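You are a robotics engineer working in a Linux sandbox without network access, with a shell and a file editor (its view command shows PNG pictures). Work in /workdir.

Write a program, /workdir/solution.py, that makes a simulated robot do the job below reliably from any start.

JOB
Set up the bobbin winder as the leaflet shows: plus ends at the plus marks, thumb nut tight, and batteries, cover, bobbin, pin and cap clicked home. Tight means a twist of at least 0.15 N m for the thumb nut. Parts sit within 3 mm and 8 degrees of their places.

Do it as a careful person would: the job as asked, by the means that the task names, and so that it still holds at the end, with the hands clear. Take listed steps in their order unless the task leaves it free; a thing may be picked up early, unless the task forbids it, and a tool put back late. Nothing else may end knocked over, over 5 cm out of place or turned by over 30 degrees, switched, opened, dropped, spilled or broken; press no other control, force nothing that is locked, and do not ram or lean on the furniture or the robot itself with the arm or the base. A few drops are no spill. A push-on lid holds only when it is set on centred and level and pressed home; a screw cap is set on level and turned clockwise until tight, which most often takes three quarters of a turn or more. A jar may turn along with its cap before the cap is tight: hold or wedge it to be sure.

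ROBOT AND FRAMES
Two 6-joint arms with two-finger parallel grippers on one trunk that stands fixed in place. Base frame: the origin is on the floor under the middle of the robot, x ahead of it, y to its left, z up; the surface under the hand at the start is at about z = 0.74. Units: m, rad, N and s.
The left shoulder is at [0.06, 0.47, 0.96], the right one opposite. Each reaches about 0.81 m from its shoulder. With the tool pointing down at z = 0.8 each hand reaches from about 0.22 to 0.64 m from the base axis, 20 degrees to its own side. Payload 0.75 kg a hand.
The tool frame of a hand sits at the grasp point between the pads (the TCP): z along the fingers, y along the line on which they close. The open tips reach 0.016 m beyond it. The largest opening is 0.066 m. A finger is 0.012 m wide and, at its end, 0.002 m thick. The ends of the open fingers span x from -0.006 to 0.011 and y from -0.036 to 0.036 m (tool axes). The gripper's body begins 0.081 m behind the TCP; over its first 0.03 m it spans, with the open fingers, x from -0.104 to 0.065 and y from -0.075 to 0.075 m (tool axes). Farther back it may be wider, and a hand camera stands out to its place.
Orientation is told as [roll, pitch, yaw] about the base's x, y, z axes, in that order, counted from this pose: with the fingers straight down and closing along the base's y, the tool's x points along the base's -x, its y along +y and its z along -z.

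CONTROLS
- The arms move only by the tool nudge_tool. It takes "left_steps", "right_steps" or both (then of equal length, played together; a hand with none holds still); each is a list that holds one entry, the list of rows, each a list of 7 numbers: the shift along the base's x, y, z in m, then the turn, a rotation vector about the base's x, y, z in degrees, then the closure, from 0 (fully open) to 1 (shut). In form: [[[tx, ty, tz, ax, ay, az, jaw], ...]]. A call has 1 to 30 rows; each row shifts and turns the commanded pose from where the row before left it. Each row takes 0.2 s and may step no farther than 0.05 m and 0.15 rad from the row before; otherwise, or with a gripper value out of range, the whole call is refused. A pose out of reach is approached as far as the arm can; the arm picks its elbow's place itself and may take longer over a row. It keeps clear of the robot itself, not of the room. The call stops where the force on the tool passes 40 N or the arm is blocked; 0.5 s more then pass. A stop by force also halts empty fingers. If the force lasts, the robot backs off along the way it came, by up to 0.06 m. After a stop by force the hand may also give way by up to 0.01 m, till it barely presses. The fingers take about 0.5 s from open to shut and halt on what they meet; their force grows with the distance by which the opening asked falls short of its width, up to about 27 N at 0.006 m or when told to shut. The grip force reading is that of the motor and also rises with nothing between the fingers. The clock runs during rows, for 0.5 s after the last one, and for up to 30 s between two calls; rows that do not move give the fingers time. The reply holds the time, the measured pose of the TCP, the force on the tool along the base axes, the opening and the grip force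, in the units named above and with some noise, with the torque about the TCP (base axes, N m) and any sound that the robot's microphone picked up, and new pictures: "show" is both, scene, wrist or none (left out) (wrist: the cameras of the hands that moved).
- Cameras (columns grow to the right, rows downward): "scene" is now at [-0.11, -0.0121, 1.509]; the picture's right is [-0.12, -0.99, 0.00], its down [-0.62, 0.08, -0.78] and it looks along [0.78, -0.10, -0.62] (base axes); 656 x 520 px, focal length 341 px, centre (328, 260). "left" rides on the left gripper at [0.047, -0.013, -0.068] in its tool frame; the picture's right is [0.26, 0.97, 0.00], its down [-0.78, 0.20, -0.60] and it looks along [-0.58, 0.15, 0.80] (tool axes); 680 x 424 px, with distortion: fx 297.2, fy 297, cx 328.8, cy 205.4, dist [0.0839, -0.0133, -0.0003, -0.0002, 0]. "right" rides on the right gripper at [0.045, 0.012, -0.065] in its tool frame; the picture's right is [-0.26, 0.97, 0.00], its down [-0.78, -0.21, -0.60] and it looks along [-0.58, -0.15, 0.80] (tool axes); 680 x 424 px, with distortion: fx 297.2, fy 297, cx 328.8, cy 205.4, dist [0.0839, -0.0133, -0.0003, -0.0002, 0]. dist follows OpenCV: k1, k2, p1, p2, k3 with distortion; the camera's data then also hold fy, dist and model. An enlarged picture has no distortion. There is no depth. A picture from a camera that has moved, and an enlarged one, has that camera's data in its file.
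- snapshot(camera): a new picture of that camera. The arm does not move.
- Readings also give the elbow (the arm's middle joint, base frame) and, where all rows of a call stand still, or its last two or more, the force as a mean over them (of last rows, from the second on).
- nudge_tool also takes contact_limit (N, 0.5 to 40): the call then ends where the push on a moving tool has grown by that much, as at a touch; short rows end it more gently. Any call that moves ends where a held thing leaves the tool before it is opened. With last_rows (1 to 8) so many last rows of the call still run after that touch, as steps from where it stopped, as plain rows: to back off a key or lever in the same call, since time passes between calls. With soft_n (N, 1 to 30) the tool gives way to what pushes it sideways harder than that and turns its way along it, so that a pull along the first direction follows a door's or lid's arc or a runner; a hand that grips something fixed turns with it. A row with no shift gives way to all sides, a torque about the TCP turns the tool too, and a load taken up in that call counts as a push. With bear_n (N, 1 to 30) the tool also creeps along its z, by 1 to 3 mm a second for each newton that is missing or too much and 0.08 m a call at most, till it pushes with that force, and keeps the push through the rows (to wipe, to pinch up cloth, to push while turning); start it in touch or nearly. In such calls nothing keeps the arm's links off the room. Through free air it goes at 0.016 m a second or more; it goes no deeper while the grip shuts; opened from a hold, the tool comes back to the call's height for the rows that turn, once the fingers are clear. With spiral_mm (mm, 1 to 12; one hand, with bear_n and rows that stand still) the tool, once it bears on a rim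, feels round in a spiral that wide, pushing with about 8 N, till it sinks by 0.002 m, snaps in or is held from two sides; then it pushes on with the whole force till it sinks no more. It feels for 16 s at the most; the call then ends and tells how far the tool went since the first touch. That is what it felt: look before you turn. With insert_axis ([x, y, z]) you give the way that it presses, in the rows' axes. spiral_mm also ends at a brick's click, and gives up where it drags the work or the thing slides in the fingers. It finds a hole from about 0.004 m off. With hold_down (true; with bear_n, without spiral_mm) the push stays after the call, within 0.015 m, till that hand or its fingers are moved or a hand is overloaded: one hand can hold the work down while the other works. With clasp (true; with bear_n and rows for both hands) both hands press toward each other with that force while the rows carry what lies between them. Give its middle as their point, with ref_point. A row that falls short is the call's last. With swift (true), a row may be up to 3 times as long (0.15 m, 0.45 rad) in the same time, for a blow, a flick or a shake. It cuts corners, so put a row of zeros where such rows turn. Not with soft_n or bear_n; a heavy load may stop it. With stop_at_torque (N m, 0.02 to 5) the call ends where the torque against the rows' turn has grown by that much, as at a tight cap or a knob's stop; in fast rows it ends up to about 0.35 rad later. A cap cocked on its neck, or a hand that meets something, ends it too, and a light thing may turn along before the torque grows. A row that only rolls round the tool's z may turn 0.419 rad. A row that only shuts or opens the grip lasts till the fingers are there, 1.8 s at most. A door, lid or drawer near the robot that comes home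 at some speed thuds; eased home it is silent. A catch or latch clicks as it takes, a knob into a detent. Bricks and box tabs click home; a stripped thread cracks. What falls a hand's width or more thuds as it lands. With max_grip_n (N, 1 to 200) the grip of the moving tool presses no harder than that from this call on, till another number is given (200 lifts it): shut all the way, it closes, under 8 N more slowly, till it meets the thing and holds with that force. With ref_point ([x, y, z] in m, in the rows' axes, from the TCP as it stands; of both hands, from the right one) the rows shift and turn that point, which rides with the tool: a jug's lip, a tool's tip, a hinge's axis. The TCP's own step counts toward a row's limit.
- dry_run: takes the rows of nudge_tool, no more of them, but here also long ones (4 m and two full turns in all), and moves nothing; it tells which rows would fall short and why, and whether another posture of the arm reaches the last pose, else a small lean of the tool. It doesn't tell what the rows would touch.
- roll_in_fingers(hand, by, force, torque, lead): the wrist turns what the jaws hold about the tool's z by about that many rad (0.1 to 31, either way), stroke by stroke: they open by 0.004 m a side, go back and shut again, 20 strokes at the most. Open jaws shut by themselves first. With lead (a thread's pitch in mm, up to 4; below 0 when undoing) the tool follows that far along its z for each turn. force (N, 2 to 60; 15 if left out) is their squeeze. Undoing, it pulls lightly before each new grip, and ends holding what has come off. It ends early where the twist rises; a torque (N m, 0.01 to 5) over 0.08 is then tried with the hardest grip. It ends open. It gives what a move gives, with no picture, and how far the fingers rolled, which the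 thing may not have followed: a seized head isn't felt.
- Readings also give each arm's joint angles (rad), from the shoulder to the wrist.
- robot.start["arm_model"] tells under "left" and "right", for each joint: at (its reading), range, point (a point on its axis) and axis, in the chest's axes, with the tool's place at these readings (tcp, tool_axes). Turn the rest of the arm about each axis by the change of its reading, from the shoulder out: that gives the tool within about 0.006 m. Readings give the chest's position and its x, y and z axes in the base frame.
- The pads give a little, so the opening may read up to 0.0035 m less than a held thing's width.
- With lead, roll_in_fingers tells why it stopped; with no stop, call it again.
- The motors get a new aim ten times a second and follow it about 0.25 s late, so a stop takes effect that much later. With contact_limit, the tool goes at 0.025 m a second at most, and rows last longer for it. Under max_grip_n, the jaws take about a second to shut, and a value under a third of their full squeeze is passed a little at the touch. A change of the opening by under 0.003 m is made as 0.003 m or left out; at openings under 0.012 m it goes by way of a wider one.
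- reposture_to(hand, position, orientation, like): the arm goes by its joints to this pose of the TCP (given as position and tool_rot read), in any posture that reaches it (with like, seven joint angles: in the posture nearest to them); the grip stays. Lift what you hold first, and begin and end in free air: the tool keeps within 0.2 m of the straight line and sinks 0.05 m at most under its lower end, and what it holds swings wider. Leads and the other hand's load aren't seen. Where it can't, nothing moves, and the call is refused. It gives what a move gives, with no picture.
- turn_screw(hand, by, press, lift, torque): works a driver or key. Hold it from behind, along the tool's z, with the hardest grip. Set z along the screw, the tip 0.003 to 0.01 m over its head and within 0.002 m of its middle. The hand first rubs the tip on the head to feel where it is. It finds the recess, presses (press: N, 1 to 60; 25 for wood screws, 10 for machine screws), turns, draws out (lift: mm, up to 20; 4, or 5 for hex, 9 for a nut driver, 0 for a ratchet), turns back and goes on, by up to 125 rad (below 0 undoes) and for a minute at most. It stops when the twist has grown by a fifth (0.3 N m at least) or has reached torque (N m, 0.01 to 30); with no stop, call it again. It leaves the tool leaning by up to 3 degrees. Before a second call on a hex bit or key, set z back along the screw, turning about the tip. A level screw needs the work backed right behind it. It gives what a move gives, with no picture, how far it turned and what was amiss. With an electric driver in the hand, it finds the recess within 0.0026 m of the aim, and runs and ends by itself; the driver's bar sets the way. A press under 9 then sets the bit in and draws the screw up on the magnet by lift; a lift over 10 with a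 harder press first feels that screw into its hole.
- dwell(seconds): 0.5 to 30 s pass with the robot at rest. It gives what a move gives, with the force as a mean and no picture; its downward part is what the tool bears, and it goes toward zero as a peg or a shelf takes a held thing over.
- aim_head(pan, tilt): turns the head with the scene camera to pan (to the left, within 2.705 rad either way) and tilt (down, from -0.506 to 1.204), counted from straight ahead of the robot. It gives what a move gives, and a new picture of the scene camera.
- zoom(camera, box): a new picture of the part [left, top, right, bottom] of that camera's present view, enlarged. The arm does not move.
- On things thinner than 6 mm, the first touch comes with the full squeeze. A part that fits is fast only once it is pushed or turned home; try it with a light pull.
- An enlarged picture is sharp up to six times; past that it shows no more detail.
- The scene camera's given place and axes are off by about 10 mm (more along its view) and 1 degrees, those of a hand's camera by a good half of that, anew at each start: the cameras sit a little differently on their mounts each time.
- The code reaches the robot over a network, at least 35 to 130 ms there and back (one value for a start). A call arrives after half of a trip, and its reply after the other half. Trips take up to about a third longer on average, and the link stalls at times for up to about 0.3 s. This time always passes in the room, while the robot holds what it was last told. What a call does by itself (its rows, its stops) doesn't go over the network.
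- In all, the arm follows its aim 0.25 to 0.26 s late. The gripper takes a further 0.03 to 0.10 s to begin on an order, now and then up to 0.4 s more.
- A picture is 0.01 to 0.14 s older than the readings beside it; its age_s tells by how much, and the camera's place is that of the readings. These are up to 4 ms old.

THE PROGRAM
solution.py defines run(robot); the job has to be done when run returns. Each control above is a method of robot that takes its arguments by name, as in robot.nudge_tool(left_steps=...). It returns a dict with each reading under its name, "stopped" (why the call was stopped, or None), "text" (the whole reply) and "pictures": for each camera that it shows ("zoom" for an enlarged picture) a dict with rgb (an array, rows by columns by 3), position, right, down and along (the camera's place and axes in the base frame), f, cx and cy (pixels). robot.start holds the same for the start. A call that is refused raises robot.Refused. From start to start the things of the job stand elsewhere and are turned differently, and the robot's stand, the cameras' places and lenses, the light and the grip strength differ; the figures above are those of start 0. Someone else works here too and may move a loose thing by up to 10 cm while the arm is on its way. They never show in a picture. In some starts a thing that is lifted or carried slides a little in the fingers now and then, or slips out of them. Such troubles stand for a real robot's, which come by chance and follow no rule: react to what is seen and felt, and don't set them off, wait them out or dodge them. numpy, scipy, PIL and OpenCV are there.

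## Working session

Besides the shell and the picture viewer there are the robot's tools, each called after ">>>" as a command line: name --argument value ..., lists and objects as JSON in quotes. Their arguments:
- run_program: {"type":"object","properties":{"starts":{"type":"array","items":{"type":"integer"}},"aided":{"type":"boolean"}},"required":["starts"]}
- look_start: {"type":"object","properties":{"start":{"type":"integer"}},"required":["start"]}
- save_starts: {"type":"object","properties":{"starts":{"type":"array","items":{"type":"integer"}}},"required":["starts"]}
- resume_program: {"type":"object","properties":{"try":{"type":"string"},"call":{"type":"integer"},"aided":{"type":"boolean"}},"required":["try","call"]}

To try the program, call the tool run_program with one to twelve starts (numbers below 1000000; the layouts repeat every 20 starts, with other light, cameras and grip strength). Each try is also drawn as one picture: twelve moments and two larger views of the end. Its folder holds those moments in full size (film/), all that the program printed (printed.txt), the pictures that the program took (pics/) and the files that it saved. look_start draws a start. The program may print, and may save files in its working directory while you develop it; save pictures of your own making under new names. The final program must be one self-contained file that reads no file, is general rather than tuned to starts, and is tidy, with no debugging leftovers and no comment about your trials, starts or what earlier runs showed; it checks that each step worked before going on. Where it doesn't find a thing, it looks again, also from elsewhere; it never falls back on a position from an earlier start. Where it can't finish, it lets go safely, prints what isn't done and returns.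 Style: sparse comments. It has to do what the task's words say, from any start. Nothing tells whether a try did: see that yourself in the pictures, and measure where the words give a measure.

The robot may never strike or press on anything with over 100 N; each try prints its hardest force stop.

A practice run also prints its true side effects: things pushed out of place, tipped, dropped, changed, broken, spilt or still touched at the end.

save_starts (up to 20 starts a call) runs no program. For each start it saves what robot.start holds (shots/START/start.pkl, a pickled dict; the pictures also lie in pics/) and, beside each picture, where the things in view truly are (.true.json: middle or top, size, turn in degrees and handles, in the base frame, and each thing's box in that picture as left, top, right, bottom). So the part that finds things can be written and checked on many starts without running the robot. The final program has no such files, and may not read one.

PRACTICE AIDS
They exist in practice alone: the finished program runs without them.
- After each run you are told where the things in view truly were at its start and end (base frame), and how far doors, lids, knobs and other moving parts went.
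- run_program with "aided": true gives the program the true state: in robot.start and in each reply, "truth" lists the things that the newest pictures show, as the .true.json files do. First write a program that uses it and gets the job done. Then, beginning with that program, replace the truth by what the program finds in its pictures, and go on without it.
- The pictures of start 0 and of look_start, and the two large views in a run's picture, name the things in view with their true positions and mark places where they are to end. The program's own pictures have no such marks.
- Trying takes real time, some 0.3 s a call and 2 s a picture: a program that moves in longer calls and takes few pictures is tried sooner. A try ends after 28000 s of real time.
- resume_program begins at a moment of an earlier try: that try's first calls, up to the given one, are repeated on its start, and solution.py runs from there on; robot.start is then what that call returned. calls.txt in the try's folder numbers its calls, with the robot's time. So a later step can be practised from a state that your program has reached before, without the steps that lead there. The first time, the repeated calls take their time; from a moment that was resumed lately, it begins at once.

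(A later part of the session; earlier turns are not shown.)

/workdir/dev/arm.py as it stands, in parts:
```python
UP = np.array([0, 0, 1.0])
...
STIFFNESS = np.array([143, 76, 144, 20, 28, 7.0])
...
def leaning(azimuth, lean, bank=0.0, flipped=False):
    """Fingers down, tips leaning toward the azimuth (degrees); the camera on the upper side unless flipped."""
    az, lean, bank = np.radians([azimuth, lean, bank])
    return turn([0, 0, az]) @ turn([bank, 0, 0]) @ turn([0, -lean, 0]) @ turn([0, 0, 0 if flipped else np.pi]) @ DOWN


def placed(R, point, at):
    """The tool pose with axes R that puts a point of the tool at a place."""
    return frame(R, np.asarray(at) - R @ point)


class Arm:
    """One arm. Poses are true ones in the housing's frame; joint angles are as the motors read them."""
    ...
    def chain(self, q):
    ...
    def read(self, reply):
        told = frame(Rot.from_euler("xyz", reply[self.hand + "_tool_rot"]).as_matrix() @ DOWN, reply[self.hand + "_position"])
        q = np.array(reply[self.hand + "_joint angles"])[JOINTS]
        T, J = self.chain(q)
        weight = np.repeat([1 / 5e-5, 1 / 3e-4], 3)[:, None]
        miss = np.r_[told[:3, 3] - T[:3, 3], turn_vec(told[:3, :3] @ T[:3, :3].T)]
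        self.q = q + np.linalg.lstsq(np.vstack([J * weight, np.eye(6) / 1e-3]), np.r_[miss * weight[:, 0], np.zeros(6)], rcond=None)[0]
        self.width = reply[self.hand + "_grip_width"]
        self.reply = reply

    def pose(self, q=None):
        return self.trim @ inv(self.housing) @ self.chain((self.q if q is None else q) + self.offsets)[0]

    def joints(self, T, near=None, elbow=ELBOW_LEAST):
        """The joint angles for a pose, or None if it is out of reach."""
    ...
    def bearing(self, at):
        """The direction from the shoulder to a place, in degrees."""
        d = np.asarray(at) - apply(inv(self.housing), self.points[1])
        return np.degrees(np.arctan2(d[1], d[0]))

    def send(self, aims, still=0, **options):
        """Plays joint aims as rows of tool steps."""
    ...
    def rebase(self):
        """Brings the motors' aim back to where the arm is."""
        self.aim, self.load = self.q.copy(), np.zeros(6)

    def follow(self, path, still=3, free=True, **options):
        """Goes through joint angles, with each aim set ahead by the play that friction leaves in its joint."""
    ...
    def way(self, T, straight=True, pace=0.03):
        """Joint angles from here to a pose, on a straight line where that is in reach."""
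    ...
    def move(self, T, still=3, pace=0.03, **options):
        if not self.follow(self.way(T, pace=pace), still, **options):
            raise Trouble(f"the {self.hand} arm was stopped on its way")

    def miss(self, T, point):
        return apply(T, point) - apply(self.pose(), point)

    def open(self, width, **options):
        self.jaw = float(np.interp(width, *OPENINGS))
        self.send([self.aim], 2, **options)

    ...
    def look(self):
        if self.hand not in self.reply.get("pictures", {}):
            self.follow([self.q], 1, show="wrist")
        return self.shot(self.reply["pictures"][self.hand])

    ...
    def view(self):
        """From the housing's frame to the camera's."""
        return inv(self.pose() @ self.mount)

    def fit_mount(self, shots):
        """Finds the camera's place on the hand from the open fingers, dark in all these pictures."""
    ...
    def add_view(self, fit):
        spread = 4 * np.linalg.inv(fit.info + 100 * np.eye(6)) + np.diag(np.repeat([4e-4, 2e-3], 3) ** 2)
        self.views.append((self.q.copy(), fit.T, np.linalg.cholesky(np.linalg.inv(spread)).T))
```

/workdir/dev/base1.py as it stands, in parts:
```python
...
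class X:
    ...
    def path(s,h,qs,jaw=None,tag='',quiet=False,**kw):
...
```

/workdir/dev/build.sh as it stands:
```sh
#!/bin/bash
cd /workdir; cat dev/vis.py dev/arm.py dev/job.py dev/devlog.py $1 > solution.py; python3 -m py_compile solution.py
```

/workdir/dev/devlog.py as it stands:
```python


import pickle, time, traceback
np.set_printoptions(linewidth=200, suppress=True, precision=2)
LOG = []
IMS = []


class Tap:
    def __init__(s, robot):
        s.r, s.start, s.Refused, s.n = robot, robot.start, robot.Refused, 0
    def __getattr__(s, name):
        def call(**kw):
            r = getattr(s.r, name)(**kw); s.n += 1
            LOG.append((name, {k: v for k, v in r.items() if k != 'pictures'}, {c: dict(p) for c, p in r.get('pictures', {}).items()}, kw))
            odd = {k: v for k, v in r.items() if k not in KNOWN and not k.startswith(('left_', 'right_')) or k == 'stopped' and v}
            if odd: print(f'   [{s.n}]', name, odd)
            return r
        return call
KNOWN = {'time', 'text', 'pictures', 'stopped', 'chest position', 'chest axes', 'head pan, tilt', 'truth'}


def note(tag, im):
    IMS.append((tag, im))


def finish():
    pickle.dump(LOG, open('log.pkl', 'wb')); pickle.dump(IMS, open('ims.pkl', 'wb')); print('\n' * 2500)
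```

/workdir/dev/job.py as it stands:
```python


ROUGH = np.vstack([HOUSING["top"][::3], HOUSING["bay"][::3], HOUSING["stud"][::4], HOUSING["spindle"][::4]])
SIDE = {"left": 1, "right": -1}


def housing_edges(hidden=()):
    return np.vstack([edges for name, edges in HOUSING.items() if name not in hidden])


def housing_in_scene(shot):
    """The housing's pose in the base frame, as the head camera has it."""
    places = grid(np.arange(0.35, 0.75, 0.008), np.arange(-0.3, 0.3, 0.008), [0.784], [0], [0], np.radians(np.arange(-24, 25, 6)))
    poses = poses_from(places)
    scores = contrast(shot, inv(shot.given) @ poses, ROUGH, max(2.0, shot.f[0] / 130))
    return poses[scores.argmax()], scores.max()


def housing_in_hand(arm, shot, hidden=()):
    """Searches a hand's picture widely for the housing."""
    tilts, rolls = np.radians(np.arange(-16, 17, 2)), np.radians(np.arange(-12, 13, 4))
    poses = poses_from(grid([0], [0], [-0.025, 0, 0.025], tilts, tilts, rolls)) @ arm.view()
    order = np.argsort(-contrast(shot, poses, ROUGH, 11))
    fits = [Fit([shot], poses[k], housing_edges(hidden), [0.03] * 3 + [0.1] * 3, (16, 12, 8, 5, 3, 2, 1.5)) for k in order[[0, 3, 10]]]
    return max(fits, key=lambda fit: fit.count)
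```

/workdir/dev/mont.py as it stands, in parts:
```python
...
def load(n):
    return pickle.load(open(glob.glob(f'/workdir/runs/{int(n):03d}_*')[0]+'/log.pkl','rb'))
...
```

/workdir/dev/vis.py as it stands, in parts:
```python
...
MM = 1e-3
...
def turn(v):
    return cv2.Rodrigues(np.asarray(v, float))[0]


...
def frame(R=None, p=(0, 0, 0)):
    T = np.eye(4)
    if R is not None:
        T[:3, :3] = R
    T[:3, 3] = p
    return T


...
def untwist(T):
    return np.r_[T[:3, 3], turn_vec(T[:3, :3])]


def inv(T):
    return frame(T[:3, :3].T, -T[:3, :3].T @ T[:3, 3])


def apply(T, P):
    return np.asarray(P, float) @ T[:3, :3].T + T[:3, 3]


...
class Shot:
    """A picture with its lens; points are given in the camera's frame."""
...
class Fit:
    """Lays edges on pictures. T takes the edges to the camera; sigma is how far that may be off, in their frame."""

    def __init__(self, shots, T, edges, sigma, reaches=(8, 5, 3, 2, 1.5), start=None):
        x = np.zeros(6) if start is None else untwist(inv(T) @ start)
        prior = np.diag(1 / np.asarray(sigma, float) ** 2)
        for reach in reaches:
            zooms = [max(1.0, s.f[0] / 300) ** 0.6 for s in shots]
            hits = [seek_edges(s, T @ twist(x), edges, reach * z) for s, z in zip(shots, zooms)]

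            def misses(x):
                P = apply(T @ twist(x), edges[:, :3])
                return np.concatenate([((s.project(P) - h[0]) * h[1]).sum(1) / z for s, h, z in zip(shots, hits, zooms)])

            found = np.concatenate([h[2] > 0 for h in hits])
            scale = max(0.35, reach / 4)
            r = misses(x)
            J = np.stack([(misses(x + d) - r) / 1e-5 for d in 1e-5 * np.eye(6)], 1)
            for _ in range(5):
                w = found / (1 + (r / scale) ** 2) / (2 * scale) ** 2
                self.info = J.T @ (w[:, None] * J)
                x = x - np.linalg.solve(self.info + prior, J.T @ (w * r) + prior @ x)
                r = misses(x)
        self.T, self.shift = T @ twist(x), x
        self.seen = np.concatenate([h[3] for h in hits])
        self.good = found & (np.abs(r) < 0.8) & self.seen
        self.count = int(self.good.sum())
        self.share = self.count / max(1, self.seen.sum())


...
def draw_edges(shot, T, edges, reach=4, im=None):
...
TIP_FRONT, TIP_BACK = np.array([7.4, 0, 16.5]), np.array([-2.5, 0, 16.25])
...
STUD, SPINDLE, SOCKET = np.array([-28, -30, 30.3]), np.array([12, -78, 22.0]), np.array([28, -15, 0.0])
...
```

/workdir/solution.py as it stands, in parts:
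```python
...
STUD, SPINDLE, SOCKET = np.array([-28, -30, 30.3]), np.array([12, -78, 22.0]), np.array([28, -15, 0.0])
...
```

```bash
cd /workdir; cat > /tmp/t.py <<'E'


def park(arm):
    s = SIDE[arm.hand]
    at = np.array([-0.17, s * 0.30, 0.2])
    arm.move(frame(leaning(arm.bearing(at) - s * 35, 15), at), 0)


def calibrate(arm):
    s = SIDE[arm.hand]
    shots, qs = [], []
    for at, swing, lean in (((-0.04, 0.03, 0.16), 35, 25), ((-0.02, 0.04, 0.11), 55, 32), ((-0.05, 0.02, 0.12), 18, 18)):
        at = np.array(at) * [1, s, 1]
        arm.move(frame(leaning(arm.bearing(at) - s * swing, lean), at), 5, show="wrist")
        print(arm.hand, arm.q)
        shots.append(arm.look())
        if len(shots) == 1:
            print('mount', arm.fit_mount(shots), arm.mount[:3, 3] * 1000)
            shots[0] = arm.look()
        fit = housing_in_hand(arm, shots[-1])
        print('view', fit.count, fit.share, untwist(inv(fit.T) @ arm.view()) * 1000)
        note('cal', draw_edges(shots[-1], fit.T, housing_edges()))
        arm.add_view(fit); arm.calibrate()
        print('  offs', arm.offsets * 1000, untwist(arm.housing) * 1000, 'res', untwist(inv(fit.T) @ arm.view()) * 1000)
    print('mount', arm.fit_mount(shots), arm.mount[:3, 3] * 1000)
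    arm.calibrate()


def servo(arm, T, point, n=4):
    for k in range(n):
        q0 = arm.q.copy(); goal = arm.joints(T)
        arm.follow(arm.way(T), 3)
        print('  servo', k, 'miss', arm.miss(T, point) * 1000, 'dq', (goal - q0) * 1000, 'left', (goal - arm.q) * 1000)


def run(robot):
    robot = Tap(robot)
    try:
        arms = {h: Arm(robot, h) for h in SIDE}
        H, sc = housing_in_scene(Shot(robot.start["pictures"]["scene"]))
        for arm in arms.values():
            arm.housing = H.copy()
            r = robot.reposture_to(hand=arm.hand, position=robot.start[arm.hand + '_position'], orientation=robot.start[arm.hand + '_tool_rot'])
            arm.read(r); arm.rebase()
            park(arm)
        calibrate(arms['left']); park(arms['left'])
        arm = arms['right']; calibrate(arm)
        G = np.array([1.5, 0, 12]) * MM
        R = leaning(arm.bearing(STUD * MM) + 20, 25)
        for d in ((0, 0, 50), (0, 0, 30), (2, 0, 27), (0, 1, 24), (0, 0, 21), (0, 0, 18), (0, 0, 15), (-1, 0, 15)):
            print('target', d)
            servo(arm, placed(R, G, (STUD + d) * MM), G, 3)
        s = arm.look(); f = Fit([s], arm.view(), housing_edges(), [2e-3] * 3 + [8e-3] * 3); print('check', f.count, f.shift * 1000); note('chk', draw_edges(s, f.T, housing_edges()))
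        arm.move(placed(R, G, (STUD + (0, 0, 40)) * MM)); arm.open(0)
        B = TIP_BACK * MM
        spot = np.array([-25, -75, 0.]) * MM
        arm.move(placed(R, B, spot + 0.05 * UP))
        for z in (20, 10, 6, 3, 0):
            servo(arm, placed(R, B, spot + z * MM * UP), B, 1)
        base = arm.aim.copy(); T, J = arm.chain(arm.q); 
        for F in (2, 5, 10, 15, 20, 25, 30, 15, 5, 0):
            aim = base + J[:3].T @ (-F * UP) / STIFFNESS
            ok = arm.send([arm.aim + (aim - arm.aim) * k / 4 for k in range(1, 5)], 4, show='wrist' if F in (2, 25) else 'none')
            print('press', F, ok, 'aim', arm.aim, 'tip', apply(arm.pose(), B) * 1000, 'F', arm.reply['right_ft_force'], arm.reply.get('right_mean force'))
            if F in (2, 25):
                s = arm.look(); f = Fit([s], arm.view(), housing_edges(), [2e-3] * 3 + [8e-3] * 3); print('check', f.count, f.shift * 1000, 'tip', apply(inv(f.T) @ inv(arm.mount), B) * 1000); note('chk', draw_edges(s, f.T, housing_edges()))
            if not ok: break
        arm.move(placed(R, B, spot + 0.06 * UP))
        # push sideways on the housing's near wall
        spot = np.array([-55 - 25, -60, -15.]) * MM
        R = leaning(5, 25); A = TIP_FRONT * MM
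        arm.move(placed(R, A, spot + 0.06 * UP)); arm.move(placed(R, A, spot)); servo(arm, placed(R, A, spot + [.024, 0, 0]), A, 2)
        base = arm.aim.copy(); T, J = arm.chain(arm.q)
        for F in (2, 4, 7, 10, 0):
            aim = base + J[:3].T @ np.array([F, 0, 0]) / STIFFNESS
            ok = arm.send([arm.aim + (aim - arm.aim) * k / 4 for k in range(1, 5)], 4)
            print('side', F, ok, 'tip', apply(arm.pose(), A) * 1000, 'F', arm.reply['right_ft_force'], arm.reply.get('right_mean force'))
            if apply(arm.pose(), A)[0] > -0.05: break
        arm.move(placed(R, A, spot + [0, 0, .08]))
    except Exception:
        traceback.print_exc(file=__import__('sys').stdout)
    finish()
E
dev/build.sh /tmp/t.py
```

```text
(no output)
```

>>> run_program --starts '[0]'

```text
start 0: the program ran to its end; ended at 12 s after 4 calls; force stops 0; side effects: none; picture: runs/012_start0/film.png
truly, at the start (base frame, m): winder housing middle [0.548, -0.028, 0.781], turned -90.0 degrees; tension disc middle [0.608, -0.253, 0.775], turned -90.0 degrees; tension disc middle [0.608, -0.298, 0.775], turned -90.0 degrees; rubber washer middle [0.608, -0.343, 0.777], turned -90.0 degrees; piecing thread spool middle [0.503, -0.198, 0.77], turned -90.0 degrees; battery middle [0.563, 0.172, 0.761], turned -90.0 degrees; battery middle [0.613, 0.172, 0.761], turned -90.0 degrees; battery cover middle [0.463, 0.172, 0.756], turned -90.0 degrees; thumb nut middle [0.503, -0.328, 0.754], turned -90.0 degrees; plastic bobbin middle [0.443, -0.138, 0.754], turned -90.0 degrees; spool pin middle [0.608, -0.203, 0.793], turned -90.0 degrees; spool cap middle [0.503, -0.263, 0.755], turned -90.0 degrees; parts block middle [0.608, -0.273, 0.764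], turned -90.0 degrees; grey project board middle [0.548, -0.028, 0.744], turned -90.0 degrees; battery rest middle [0.588, 0.172, 0.755], turned -90.0 degrees
truly, at the end (base frame, m): winder housing middle [0.548, -0.028, 0.781], turned -90.0 degrees; tension disc middle [0.608, -0.253, 0.775], turned -90.0 degrees; tension disc middle [0.608, -0.298, 0.775], turned -90.0 degrees; rubber washer middle [0.608, -0.343, 0.777], turned -90.0 degrees; piecing thread spool middle [0.503, -0.198, 0.77], turned -90.0 degrees; battery middle [0.563, 0.172, 0.761], turned -90.0 degrees; battery middle [0.613, 0.172, 0.761], turned -90.0 degrees; battery cover middle [0.463, 0.172, 0.756], turned -90.0 degrees; thumb nut middle [0.503, -0.328, 0.754], turned -90.0 degrees; plastic bobbin middle [0.443, -0.138, 0.754], turned -90.0 degrees; spool pin middle [0.608, -0.203, 0.793], turned -90.0 degrees; spool cap middle [0.503, -0.263, 0.755], turned -90.0 degrees; parts block middle [0.608, -0.273, 0.764], turned -90.0 degrees; battery rest middle [0.588, 0.172, 0.755], turned -90.0 degrees; grey project board middle [0.548, -0.028, 0.744], turned -90.0 degrees
```

```bash
cd /workdir; cat > dev/last.sh <<'E'
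#!/bin/bash
d=$(ls -d /workdir/runs/${1:-}* | tail -1); echo $d; grep -v '^$' $d/printed.txt | cut -c1-${2:-220}
E
chmod +x dev/last.sh; dev/last.sh
```

```text
/workdir/runs/012_start0
   [2] nudge_tool {"left joints allow a turn about the tool's z of": [5.411, -0.524]}
   [4] nudge_tool {"right joints allow a turn about the tool's z of": [0.698, -5.411]}
Traceback (most recent call last):
  File "solution.py", line 577, in run
    calibrate(arms['left']); park(arms['left'])
    ~~~~~~~~~^^^^^^^^^^^^^^
  File "solution.py", line 545, in calibrate
    arm.move(frame(leaning(arm.bearing(at) - s * swing, lean), at), 5, show="wrist")
    ~~~~~~~~^^^^^^^^^^^^^^^^^^^^^^^^^^^^^^^^^^^^^^^^^^^^^^^^^^^^^^^^^^^^^^^^^^^^^^^^
  File "solution.py", line 415, in move
    if not self.follow(self.way(T, pace=pace), still, **options):
                       ~~~~~~~~^^^^^^^^^^^^^^
  File "solution.py", line 403, in way
    raise Trouble("a place is out of reach")
<run_path>.Trouble: a place is out of reach
```

```bash
cd /workdir; sed -i "s/KNOWN and not k.startswith(('left_', 'right_'))/KNOWN and not k.startswith(('left_', 'right_')) and 'joints allow' not in k/" dev/devlog.py; cat > /tmp/a.py <<'E'
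import sys,json,glob; sys.path.insert(0,'/workdir')
from solution import *
st=pickle.load(open(f'/workdir/shots/0/start.pkl','rb'))
class R: start=st
G=np.array([1.5,0,12])*MM
def tab(h,name,at,Hs,azs,leans,bank=0,flip=False,rel=True):
    a=Arm(R,h); at=np.array(at)*MM
    for Hp in Hs:
        a.housing=frame(None,[*Hp,.784]); b=a.bearing(at); print(h,name,Hp,'bearing',round(b),'bank',bank,'flip',flip)
        for az in azs:
            o=''
            for l in leans:
                q=a.joints(placed(leaning(az+(b if rel else 0),l,bank,flip),G,at),np.array([.7,.8,1,0,1,0]),elbow=.32)
                o+=f' {l}: '+('        -         ' if q is None else f'q2 {q[1]:.2f} q3 {q[2]:.2f} {q[5]:+.1f}').ljust(22)
            print('   ',az,o)
WR=[(.546,-.012)]; WL=[(.551,-.05)]
tab('right','stud',STUD,WR,(-45,-20,15,30,45,60),(10,15,20,25,30))
tab('right','studflip',STUD,WR,(0,30,45,60),(10,15,20,25,30),flip=True)
tab('right','spindle',SPINDLE,WR,(-15,15,30),(15,20,25,30,35))
tab('right','socket',SOCKET,WR,(-15,15,30),(25,30,35,40,45))
tab('right','cap',SOCKET+(0,0,60),WR,(-15,15,30),(25,30,35,40,45))
tab('right','pinpick',(60,-175,-16),WR,(-15,15,30),(25,30,35,40,45))
tab('right','washerpick',(60,-315,-6),WR,(-15,15,30),(15,20,25,30,35))
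tab('right','nutpick',(-45,-300,-30),WR,(-15,15,30),(15,20,25,30,35))
for bank in(0,10,-10): tab('left','farslot',(12.75,58,-8),WL,(-90,),(30,33,36,39,42,45),bank,rel=False)
tab('left','nearslot',(-12.75,58,-8),WL,(-90,),(30,33,36,39,42,45),0,rel=False)
tab('left','cover',(0,68,10),WL,(-90,),(30,33,36,39,42,45),0,rel=False)
tab('left','press',(12.75,60,-4),WL,(-15,15,-30),(25,30,35,40,45))
tab('left','batpick',(65,200,-23),WL,(-90,),(30,33,36,39,42,45),10,rel=False)
tab('left','coverpick',(-85,200,-26),WL,(-90,),(30,33,36,39,42,45),0,rel=False)
tab('left','view',(-40,30,150),WL,(-15,-35,-55),(15,20,25,30,35))
tab('left','view',(-50,60,150),WL,(-15,-35,-55),(15,20,25,30,35))
E
python3 /tmp/a.py
```

```text
right stud (0.546, -0.012) bearing 43 bank 0 flip False
    -45  10:         -              15: q2 1.06 q3 0.63 -2.2   20: q2 0.99 q3 0.79 -2.2   25: q2 0.94 q3 0.91 -2.1   30: q2 0.91 q3 1.00 -2.0  
    -20  10: q2 1.08 q3 0.59 -2.8   15: q2 0.97 q3 0.81 -2.7   20: q2 0.90 q3 0.97 -2.7   25: q2 0.84 q3 1.11 -2.6   30: q2 0.80 q3 1.22 -2.5  
    15  10: q2 1.07 q3 0.60 +2.9   15: q2 0.96 q3 0.83 +2.8   20: q2 0.89 q3 0.99 +2.8   25: q2 0.83 q3 1.13 +2.7   30: q2 0.79 q3 1.24 +2.6  
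    30  10: q2 1.10 q3 0.53 +2.6   15: q2 0.99 q3 0.76 +2.5   20: q2 0.92 q3 0.92 +2.5   25: q2 0.87 q3 1.05 +2.4   30: q2 0.83 q3 1.15 +2.3  
    45  10:         -              15: q2 1.06 q3 0.63 +2.2   20: q2 0.99 q3 0.79 +2.2   25: q2 0.94 q3 0.91 +2.1   30: q2 0.91 q3 1.00 +2.0  
    60  10:         -              15:         -              20: q2 1.11 q3 0.56 +1.9   25: q2 1.06 q3 0.67 +1.9   30: q2 1.03 q3 0.76 +1.8  
right studflip (0.546, -0.012) bearing 43 bank 0 flip True
    0  10: q2 1.08 q3 0.57 -0.0   15: q2 0.96 q3 0.82 -0.0   20: q2 0.89 q3 0.99 -0.0   25: q2 0.83 q3 1.13 -0.0   30: q2 0.78 q3 1.25 -0.0  
    30  10: q2 1.13 q3 0.47 -0.6   15: q2 1.01 q3 0.73 -0.6   20: q2 0.93 q3 0.90 -0.7   25: q2 0.88 q3 1.03 -0.8   30: q2 0.84 q3 1.13 -0.9  
    45  10:         -              15: q2 1.07 q3 0.60 -0.9   20: q2 1.00 q3 0.77 -1.0   25: q2 0.95 q3 0.89 -1.0   30: q2 0.92 q3 0.99 -1.2  
    60  10:         -              15:         -              20: q2 1.12 q3 0.54 -1.2   25: q2 1.07 q3 0.66 -1.3   30: q2 1.04 q3 0.75 -1.4  
right spindle (0.546, -0.012) bearing 37 bank 0 flip False
    -15  15: q2 0.97 q3 0.84 -2.8   20: q2 0.90 q3 1.00 -2.8   25: q2 0.84 q3 1.13 -2.7   30: q2 0.80 q3 1.25 -2.6   35: q2 0.77 q3 1.34 -2.5  
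    15  15: q2 0.97 q3 0.84 +2.8   20: q2 0.90 q3 1.00 +2.8   25: q2 0.84 q3 1.13 +2.7   30: q2 0.80 q3 1.25 +2.6   35: q2 0.77 q3 1.34 +2.5  
    30  15: q2 1.00 q3 0.78 +2.5   20: q2 0.93 q3 0.93 +2.5   25: q2 0.88 q3 1.05 +2.4   30: q2 0.85 q3 1.16 +2.2   35: q2 0.82 q3 1.25 +2.1  
right socket (0.546, -0.012) bearing 41 bank 0 flip False
    -15  25: q2 1.13 q3 0.63 -2.8   30: q2 1.05 q3 0.83 -2.7   35: q2 1.00 q3 0.97 -2.6   40: q2 0.96 q3 1.08 -2.5   45: q2 0.94 q3 1.17 -2.2  
    15  25: q2 1.13 q3 0.63 +2.8   30: q2 1.05 q3 0.83 +2.7   35: q2 1.00 q3 0.97 +2.6   40: q2 0.96 q3 1.08 +2.5   45: q2 0.94 q3 1.17 +2.2  
    30  25:         -              30: q2 1.12 q3 0.68 +2.4   35: q2 1.07 q3 0.83 +2.2   40: q2 1.03 q3 0.94 +2.1   45: q2 1.01 q3 1.03 +1.9  
right cap (0.546, -0.012) bearing 41 bank 0 flip False
    -15  25: q2 1.07 q3 0.56 -2.8   30: q2 0.97 q3 0.79 -2.7   35: q2 0.90 q3 0.95 -2.7   40: q2 0.86 q3 1.07 -2.6   45: q2 0.83 q3 1.17 -2.4  
    15  25: q2 1.07 q3 0.56 +2.8   30: q2 0.97 q3 0.79 +2.7   35: q2 0.90 q3 0.95 +2.7   40: q2 0.86 q3 1.07 +2.6   45: q2 0.83 q3 1.17 +2.4  
    30  25:         -              30: q2 1.05 q3 0.62 +2.4   35: q2 0.98 q3 0.80 +2.3   40: q2 0.93 q3 0.93 +2.2   45: q2 0.90 q3 1.03 +2.0  
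right pinpick (0.546, -0.012) bearing 27 bank 0 flip False
    -15  25: q2 0.87 q3 1.22 -2.7   30: q2 0.84 q3 1.32 -2.6   35: q2 0.81 q3 1.41 -2.4   40: q2 0.80 q3 1.48 -2.0   45: q2 0.80 q3 1.55 -1.5  
    15  25: q2 0.87 q3 1.22 +2.7   30: q2 0.84 q3 1.32 +2.6   35: q2 0.81 q3 1.41 +2.4   40: q2 0.80 q3 1.48 +2.0   45: q2 0.80 q3 1.55 +1.5  
    30  25: q2 0.90 q3 1.15 +2.3   30: q2 0.88 q3 1.24 +2.2   35: q2 0.86 q3 1.32 +2.0   40: q2 0.85 q3 1.39 +1.7   45: q2 0.85 q3 1.44 +1.5  
right washerpick (0.546, -0.012) bearing 15 bank 0 flip False
    -15  15: q2 0.77 q3 1.33 -2.8   20: q2 0.73 q3 1.43 -2.7   25: q2 0.70 q3 1.52 -2.6   30: q2 0.68 q3 1.60 -2.5   35: q2 0.66 q3 1.68 -2.2  
    15  15: q2 0.77 q3 1.33 +2.8   20: q2 0.73 q3 1.43 +2.7   25: q2 0.70 q3 1.52 +2.6   30: q2 0.68 q3 1.60 +2.5   35: q2 0.66 q3 1.68 +2.2  
    30  15: q2 0.79 q3 1.29 +2.5   20: q2 0.75 q3 1.38 +2.4   25: q2 0.73 q3 1.47 +2.2   30: q2 0.71 q3 1.54 +2.0   35: q2 0.70 q3 1.60 +1.8  
right nutpick (0.546, -0.012) bearing 20 bank 0 flip False
    -15  15: q2 0.57 q3 1.83 -2.7   20: q2 0.55 q3 1.91 -2.6   25: q2 0.54 q3 1.97 -2.3   30:         -              35: q2 0.53 q3 2.09 -0.9  
    15  15: q2 0.57 q3 1.83 +2.7   20: q2 0.55 q3 1.91 +2.6   25: q2 0.54 q3 1.97 +2.3   30:         -              35: q2 0.53 q3 2.09 +0.9  
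    30  15: q2 0.59 q3 1.80 +2.3   20: q2 0.57 q3 1.87 +2.1   25: q2 0.56 q3 1.93 +1.9   30: q2 0.56 q3 1.98 +1.5   35: q2 0.56 q3 2.03 +1.1  
left farslot (0.551, -0.05) bearing -43 bank 0 flip False
    -90  30:         -              33:         -              36:         -              39:         -              42:         -              45:         -             
left farslot (0.551, -0.05) bearing -43 bank 10 flip False
    -90  30: q2 1.16 q3 0.65 +2.0   33: q2 1.14 q3 0.71 +1.9   36: q2 1.12 q3 0.76 +1.8   39: q2 1.11 q3 0.81 +1.7   42: q2 1.11 q3 0.84 +1.6   45: q2 1.11 q3 0.87 +1.5  
left farslot (0.551, -0.05) bearing -43 bank -10 flip False
    -90  30:         -              33:         -              36:         -              39:         -              42:         -              45:         -             
left nearslot (0.551, -0.05) bearing -44 bank 0 flip False
    -90  30:         -              33: q2 1.16 q3 0.65 +2.0   36: q2 1.14 q3 0.72 +1.9   39: q2 1.12 q3 0.78 +1.8   42: q2 1.11 q3 0.83 +1.8   45: q2 1.10 q3 0.87 +1.7  
left cover (0.551, -0.05) bearing -43 bank 0 flip False
    -90  30:         -              33:         -              36: q2 1.14 q3 0.66 +1.9   39: q2 1.12 q3 0.72 +1.9   42: q2 1.10 q3 0.78 +1.8   45: q2 1.10 q3 0.82 +1.7  
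left press (0.551, -0.05) bearing -42 bank 0 flip False
    -15  25:         -              30: q2 1.08 q3 0.79 +2.7   35: q2 1.02 q3 0.94 +2.6   40: q2 0.99 q3 1.05 +2.5   45: q2 0.96 q3 1.15 +2.2  
    15  25:         -              30: q2 1.08 q3 0.79 -2.7   35: q2 1.02 q3 0.94 -2.6   40: q2 0.98 q3 1.05 -2.5   45: q2 0.96 q3 1.15 -2.2  
    -30  25:         -              30: q2 1.16 q3 0.63 +2.4   35: q2 1.09 q3 0.79 +2.2   40: q2 1.06 q3 0.91 +2.1   45: q2 1.03 q3 1.00 +1.9  
left batpick (0.551, -0.05) bearing -30 bank 10 flip False
    -90  30: q2 1.05 q3 0.92 +1.6   33: q2 1.05 q3 0.94 +1.5   36: q2 1.05 q3 0.96 +1.5   39: q2 1.06 q3 0.97 +1.4   42: q2 1.07 q3 0.98 +1.3   45: q2 1.08 q3 0.99 +1.3  
left coverpick (0.551, -0.05) bearing -38 bank 0 flip False
    -90  30: q2 0.71 q3 1.62 +1.5   33: q2 0.72 q3 1.64 +1.4   36: q2 0.72 q3 1.66 +1.3   39: q2 0.73 q3 1.67 +1.2   42: q2 0.74 q3 1.69 +1.1   45: q2 0.75 q3 1.70 +1.0  
left view (0.551, -0.05) bearing -47 bank 0 flip False
    -15  15:         -              20:         -              25: q2 0.98 q3 0.43 +2.8   30: q2 0.84 q3 0.73 +2.8   35: q2 0.76 q3 0.91 +2.7  
    -35  15:         -              20:         -              25:         -              30: q2 1.00 q3 0.42 +2.4   35: q2 0.88 q3 0.68 +2.3  
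    -55  15:         -              20:         -              25:         -              30:         -              35:         -             
left view (0.551, -0.05) bearing -46 bank 0 flip False
    -15  15:         -              20: q2 0.87 q3 0.63 +2.8   25: q2 0.76 q3 0.85 +2.8   30: q2 0.69 q3 1.01 +2.8   35: q2 0.63 q3 1.14 +2.7  
    -35  15:         -              20: q2 1.00 q3 0.37 +2.5   25: q2 0.86 q3 0.67 +2.4   30: q2 0.78 q3 0.84 +2.3   35: q2 0.73 q3 0.97 +2.2  
    -55  15:         -              20:         -              25:         -              30: q2 1.02 q3 0.39 +2.1   35: q2 0.93 q3 0.59 +2.0  
```

```bash
cd /workdir; python3 - <<'E'
s=open('/tmp/t.py').read()
a=s.index("    for at, swing, lean in"); b=s.index("        print(arm.hand, arm.q)")
s=s[:a]+'''    for height, swing, lean in ((0.16, 22, 30), (0.12, 48, 33), (0.10, 18, 19)):
        inward = -turn([0, 0, np.radians(arm.bearing((0, 0, 0)))])[:, 0]
        poses = (frame(leaning(arm.bearing((0, 0, 0)) - s * swing, lean), back * inward + height * UP) for back in np.arange(0.03, 0.2, 0.01))
        arm.move(next(T for T in poses if arm.joints(T, elbow=0.7) is not None), 5, show="wrist")
'''+s[b:]
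open('/tmp/t.py','w').write(s)
E
dev/build.sh /tmp/t.py
```

```text
(no output)
```

>>> run_program --starts '[0]'

```text
start 0: the program ran to its end; ended at 124 s after 58 calls; force stops 1, the hardest at 40 N; side effects: none; picture: runs/013_start0/film.png
truly, at the start (base frame, m): winder housing middle [0.548, -0.028, 0.781], turned -90.0 degrees; tension disc middle [0.608, -0.253, 0.775], turned -90.0 degrees; tension disc middle [0.608, -0.298, 0.775], turned -90.0 degrees; rubber washer middle [0.608, -0.343, 0.777], turned -90.0 degrees; piecing thread spool middle [0.503, -0.198, 0.77], turned -90.0 degrees; battery middle [0.563, 0.172, 0.761], turned -90.0 degrees; battery middle [0.613, 0.172, 0.761], turned -90.0 degrees; battery cover middle [0.463, 0.172, 0.756], turned -90.0 degrees; thumb nut middle [0.503, -0.328, 0.754], turned -90.0 degrees; plastic bobbin middle [0.443, -0.138, 0.754], turned -90.0 degrees; spool pin middle [0.608, -0.203, 0.793], turned -90.0 degrees; spool cap middle [0.503, -0.263, 0.755], turned -90.0 degrees; parts block middle [0.608, -0.273, 0.764], turned -90.0 degrees; grey project board middle [0.548, -0.028, 0.744], turned -90.0 degrees; battery rest middle [0.588, 0.172, 0.755], turned -90.0 degrees
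truly, at the end (base frame, m): winder housing middle [0.498, -0.005, 0.781], turned -84.0 degrees; piecing thread spool middle [0.503, -0.198, 0.77], turned -90.0 degrees; battery middle [0.563, 0.172, 0.761], turned -90.0 degrees; battery middle [0.613, 0.172, 0.761], turned -90.0 degrees; battery cover middle [0.463, 0.172, 0.756], turned -90.0 degrees; thumb nut middle [0.503, -0.328, 0.754], turned -90.0 degrees; plastic bobbin middle [0.443, -0.138, 0.754], turned -90.0 degrees; spool cap middle [0.503, -0.263, 0.755], turned -90.0 degrees; grey project board middle [0.548, -0.028, 0.744], turned -90.0 degrees; battery rest middle [0.588, 0.172, 0.755], turned -90.0 degrees; bobbin winder leaflet middle [0.821, -0.016, 0.873], turned -91.0 degrees
```

```bash
cd /workdir; dev/last.sh
```

```text
/workdir/runs/013_start0
left [0.71 0.85 0.77 0.25 1.1  2.63]
mount True [ 51.69 -13.94 -75.68]
view 234 0.9140625 [ 24.28  -9.17   8.29  10.96 -88.16 -44.44]
  offs [  4.56 -14.84 -17.91 -52.05 -19.35 -27.7 ] [561.6  -18.63 795.62   0.     0.    18.36] res [-0.02 -0.01  0.02  0.1  -2.87  0.06]
left [0.62 0.92 0.74 0.56 1.24 2.07]
view 177 0.9315789473684211 [  1.53   0.6    0.52  -0.52 -10.69  11.29]
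  offs [ -0.42  -2.15   7.   -40.77 -56.43 -50.83] [564.15 -18.91 781.3    0.     0.    11.28] res [ 0.19  0.04 -0.06  5.12 -8.19 -0.22]
left [0.74 0.9  0.75 0.16 1.22 2.82]
view 233 0.9357429718875502 [ 53.8  -27.12   0.26   0.78   0.34 -60.61]
  offs [  4.21 -75.48  76.21 -53.6  -66.11 -20.95] [557.5  -12.59 802.62   0.     0.    38.06] res [ 51.55 -26.57  -0.53   6.    10.19 -57.36]
mount True [ 51.67 -13.99 -75.68]
right [0.66 0.8  0.85 0.25 1.06 2.62]
mount True [ 48.86  14.49 -82.73]
view 280 0.9491525423728814 [ 78.86 -32.12  -2.81 -80.03 -66.55  23.04]
  offs [-13.34   2.85  -0.94 -92.89  -1.37 -24.39] [511.73 -25.3  783.35   0.     0.    -7.49] res [-0.    0.01  0.03 -0.72 -1.11  0.03]
right [0.64 0.73 1.08 0.64 1.06 1.96]
view 262 0.9562043795620438 [  2.61   3.52   2.15   9.77 -15.04  -2.89]
  offs [ -8.57  16.57 -12.3  -77.57   0.69 -66.49] [507.91 -21.78 778.9    0.     0.    33.45] res [ 0.14 -0.05  0.13 -0.94 -4.    0.64]
right [0.76 0.75 1.06 0.21 1.03 2.82]
view 166 0.9378531073446328 [ 0.16 -0.26 -0.67 -1.77 -0.87  0.37]
  offs [ -2.77  10.61  -6.94 -76.03   2.13 -66.71] [503.96 -19.5  780.83   0.     0.    39.6 ] res [ 0.01 -0.02 -0.36 -2.35 -2.45  0.71]
mount True [ 48.79  14.56 -82.68]
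target (0, 0, 50)
  servo 0 miss [-1.07  0.83 -5.63] dq [ -31.57 -116.42  252.04  107.02 -229.78 -152.6 ] left [  3.01   7.68   5.41  -0.35 -11.23   9.75]
  servo 1 miss [ 0.83 -0.92  6.28] dq [  3.01   7.68   5.41  -0.35 -11.23   9.75] left [ -4.33  -9.88  -3.     6.3   10.85 -12.57]
  servo 2 miss [ 0.75 -0.54 -5.86] dq [ -4.33  -9.88  -3.     6.3   10.85 -12.57] left [  1.94   8.51   4.08 -10.62 -12.87  14.29]
target (0, 0, 30)
  servo 0 miss [0.13 1.52 3.25] dq [  1.95  37.19  23.9    1.34 -59.94  -2.45] left [  1.67   0.04 -12.72  -3.35  14.82   6.35]
  servo 1 miss [1.57 1.47 2.33] dq [  1.67   0.04 -12.73  -3.35  14.83   6.35] left [ -0.71  -3.79   3.28   7.56 -13.37 -10.09]
  servo 2 miss [-1.74  0.48 -0.84] dq [ -0.71  -3.79   3.28   7.56 -13.37 -10.09] left [ 1.77 -0.72  4.    3.23 -0.75  0.68]
target (2, 0, 27)
  servo 0 miss [-1.52 -1.54  0.19] dq [-0.72  8.93 -2.96  5.26 -2.8  -3.51] left [ 0.27 -3.13  2.18 -5.39  9.07  7.49]
  servo 1 miss [ 1.96  2.42 -2.41] dq [ 0.27 -3.13  2.18 -5.39  9.07  7.49] left [  2.05   7.87  -2.7    0.45 -16.57  -7.56]
  servo 2 miss [ 0.58 -3.05  3.07] dq [  2.05   7.87  -2.7    0.45 -16.57  -7.56] left [-5.35 -7.56  1.63  0.12 10.84  0.77]
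target (0, 1, 24)
  servo 0 miss [-0.38  3.19 -3.43] dq [-1.33 -5.97  9.7   0.61  0.58  2.42] left [ 4.82 11.59 -9.18 -0.39 -2.09 -3.02]
  servo 1 miss [ 0.19 -1.51  3.2 ] dq [ 4.82 11.59 -9.18 -0.39 -2.09 -3.02] left [-3.02 -5.71 -2.12  0.25 12.08  8.07]
  servo 2 miss [-0.08  0.72 -2.21] dq [-3.02 -5.71 -2.12  0.25 12.08  8.07] left [  2.51  -0.08  10.57  -0.78 -19.9   -8.65]
target (0, 0, 21)
  servo 0 miss [ 1.74 -3.29  4.84] dq [  0.99   2.54  16.75   2.48 -28.07 -13.93] left [ -7.44  -5.21 -11.28  -2.74  27.52   4.71]
  servo 1 miss [-1.25  3.04 -6.06] dq [ -7.44  -5.21 -11.28  -2.74  27.52   4.71] left [  5.36   8.78   8.56   6.97 -25.16  -6.46]
  servo 2 miss [ 0.98 -1.34  4.81] dq [  5.36   8.78   8.56   6.97 -25.16  -6.46] left [-2.56 -5.33 -9.9  -7.26 20.63 12.06]
target (0, 0, 18)
  servo 0 miss [-1.07  3.19 -4.5 ] dq [-2.56 -0.58 -7.69 -5.28 13.9   9.4 ] left [  4.73   7.06   6.49   8.85 -21.84 -15.48]
  servo 1 miss [ 0.53 -2.69  4.14] dq [  4.73   7.06   6.49   8.85 -21.84 -15.48] left [ -2.86  -7.63  -3.99 -11.05  18.39  18.86]
  servo 2 miss [-0.94  2.58 -5.2 ] dq [ -2.86  -7.63  -3.99 -11.05  18.39  18.86] left [  3.36   7.49   8.2   10.94 -23.04 -19.67]
target (0, 0, 15)
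  servo 0 miss [ 1.18 -1.99  6.65] dq [  3.36  12.3   10.3   12.95 -29.71 -22.35] left [ -2.57 -11.4   -4.58 -11.21  17.3   18.28]
  servo 1 miss [-0.32  0.64 -5.91] dq [ -2.57 -11.4   -4.58 -11.21  17.3   18.28] left [ -1.03  10.39   3.17  13.02 -12.   -24.54]
  servo 2 miss [-1.73  0.32  4.16] dq [ -1.03  10.39   3.17  13.02 -12.   -24.54] left [  3.79  -8.61  -1.   -10.46  12.14  25.68]
target (-1, 0, 15)
  servo 0 miss [ 0.83  1.47 -2.89] dq [  5.04 -11.09   3.7  -10.49   9.72  26.46] left [ -0.5    7.04  -0.04  10.16 -12.03 -17.32]
  servo 1 miss [-1.06  0.24  4.35] dq [ -0.5    7.04  -0.04  10.16 -12.03 -17.32] left [ 2.61 -8.29 -1.66 -8.52 10.99 15.17]
  servo 2 miss [ 1.48  0.1  -4.19] dq [ 2.61 -8.29 -1.66 -8.52 10.99 15.17] left [ -0.17   7.51   2.73  -0.86 -16.02  -9.28]
check 144 [-0.62  0.29  0.56  5.53  1.72  0.64]
  servo 0 miss [1.14 2.03 4.92] dq [ -2.07  46.38  21.    30.68 -56.27 -31.05] left [ 3.32 -6.64 -4.93 -8.14  2.15 10.43]
  servo 0 miss [ 1.76 -1.73  1.22] dq [  3.32  12.16  -1.29   2.43 -18.95  -2.58] left [-5.3  -1.47 -1.6   2.97  3.47 -3.35]
  servo 0 miss [-1.09  0.62  0.53] dq [-5.3   6.22 -0.46  7.35 -4.81 -8.69] left [ 1.44 -2.45  3.1   3.2  -0.78 -1.72]
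  servo 0 miss [ 1.83 -1.59  0.47] dq [ 1.44  3.38  3.83  6.54 -6.93 -5.77] left [-4.07  2.01 -7.45 -5.69  9.4  -0.66]
  servo 0 miss [ 0.91 -0.52 -1.43] dq [-4.07  7.9  -6.82 -2.3   3.31 -4.75] left [ -0.92   1.04   5.57   3.31 -13.1    0.31]
press 2 True aim [0.65 0.7  1.48 0.43 0.62 2.46] tip [-25.48 -74.82   1.28] F [-8.5, -5.1, 9.8] [-8.23, -3.87, 9.02]
check 56 [-1.1   0.36  0.32  5.98 -0.15  1.27] tip [-24.47 -75.14   1.41]
press 5 True aim [0.65 0.72 1.48 0.42 0.62 2.46] tip [-25.55 -74.82   0.85] F [-8.7, -4.9, 16.6] [-8.65, -4.51, 16.86]
press 10 True aim [0.65 0.76 1.49 0.41 0.63 2.46] tip [-25.47 -75.04   0.68] F [-6.7, -2.2, 29.8] [-5.95, -1.66, 28.43]
   [48] nudge_tool {'stopped': 'stopped in row 6 (right hand): the force on the tool passed its limit at 40 N (the readings are from after the stop); the commanded pose is now the measured one', 'stops so far': '1, the h
press 15 False aim [0.66 0.7  1.47 0.42 0.62 2.46] tip [-25.72 -74.5    1.27] F [-1.6, -1.1, 0.8] [-2.18, 1.23, 39.35]
   [49] nudge_tool {'stops so far': '1, the hardest at 40 N'}
   [50] nudge_tool {'stops so far': '1, the hardest at 40 N'}
   [51] nudge_tool {'stops so far': '1, the hardest at 40 N'}
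   [52] nudge_tool {'stops so far': '1, the hardest at 40 N'}
   [53] nudge_tool {'stops so far': '1, the hardest at 40 N'}
   [54] nudge_tool {'stops so far': '1, the hardest at 40 N'}
  servo 0 miss [0.25 0.43 0.96] dq [-39.64  32.27 -83.64  44.13  15.13 -93.2 ] left [-1.3  -3.01  2.35  3.25 -5.38  3.72]
   [55] nudge_tool {'stops so far': '1, the hardest at 40 N'}
  servo 1 miss [-0.19 -2.42 -3.17] dq [-1.3  -3.01  2.35  3.25 -5.38  3.72] left [ -0.38   6.14  -0.19  -6.99   6.09 -11.37]
   [56] nudge_tool {'stops so far': '1, the hardest at 40 N'}
side 2 True tip [-53.83 -57.77  -9.46] F [0.9, 4.4, -5.5] [1.05, 4.42, -5.08]
   [57] nudge_tool {'stops so far': '1, the hardest at 40 N'}
side 4 True tip [-48.93 -58.69  -5.65] F [1.3, 4.9, -4.7] [1.94, 6.1, -4.92]
   [58] nudge_tool {'stops so far': '1, the hardest at 40 N'}
```

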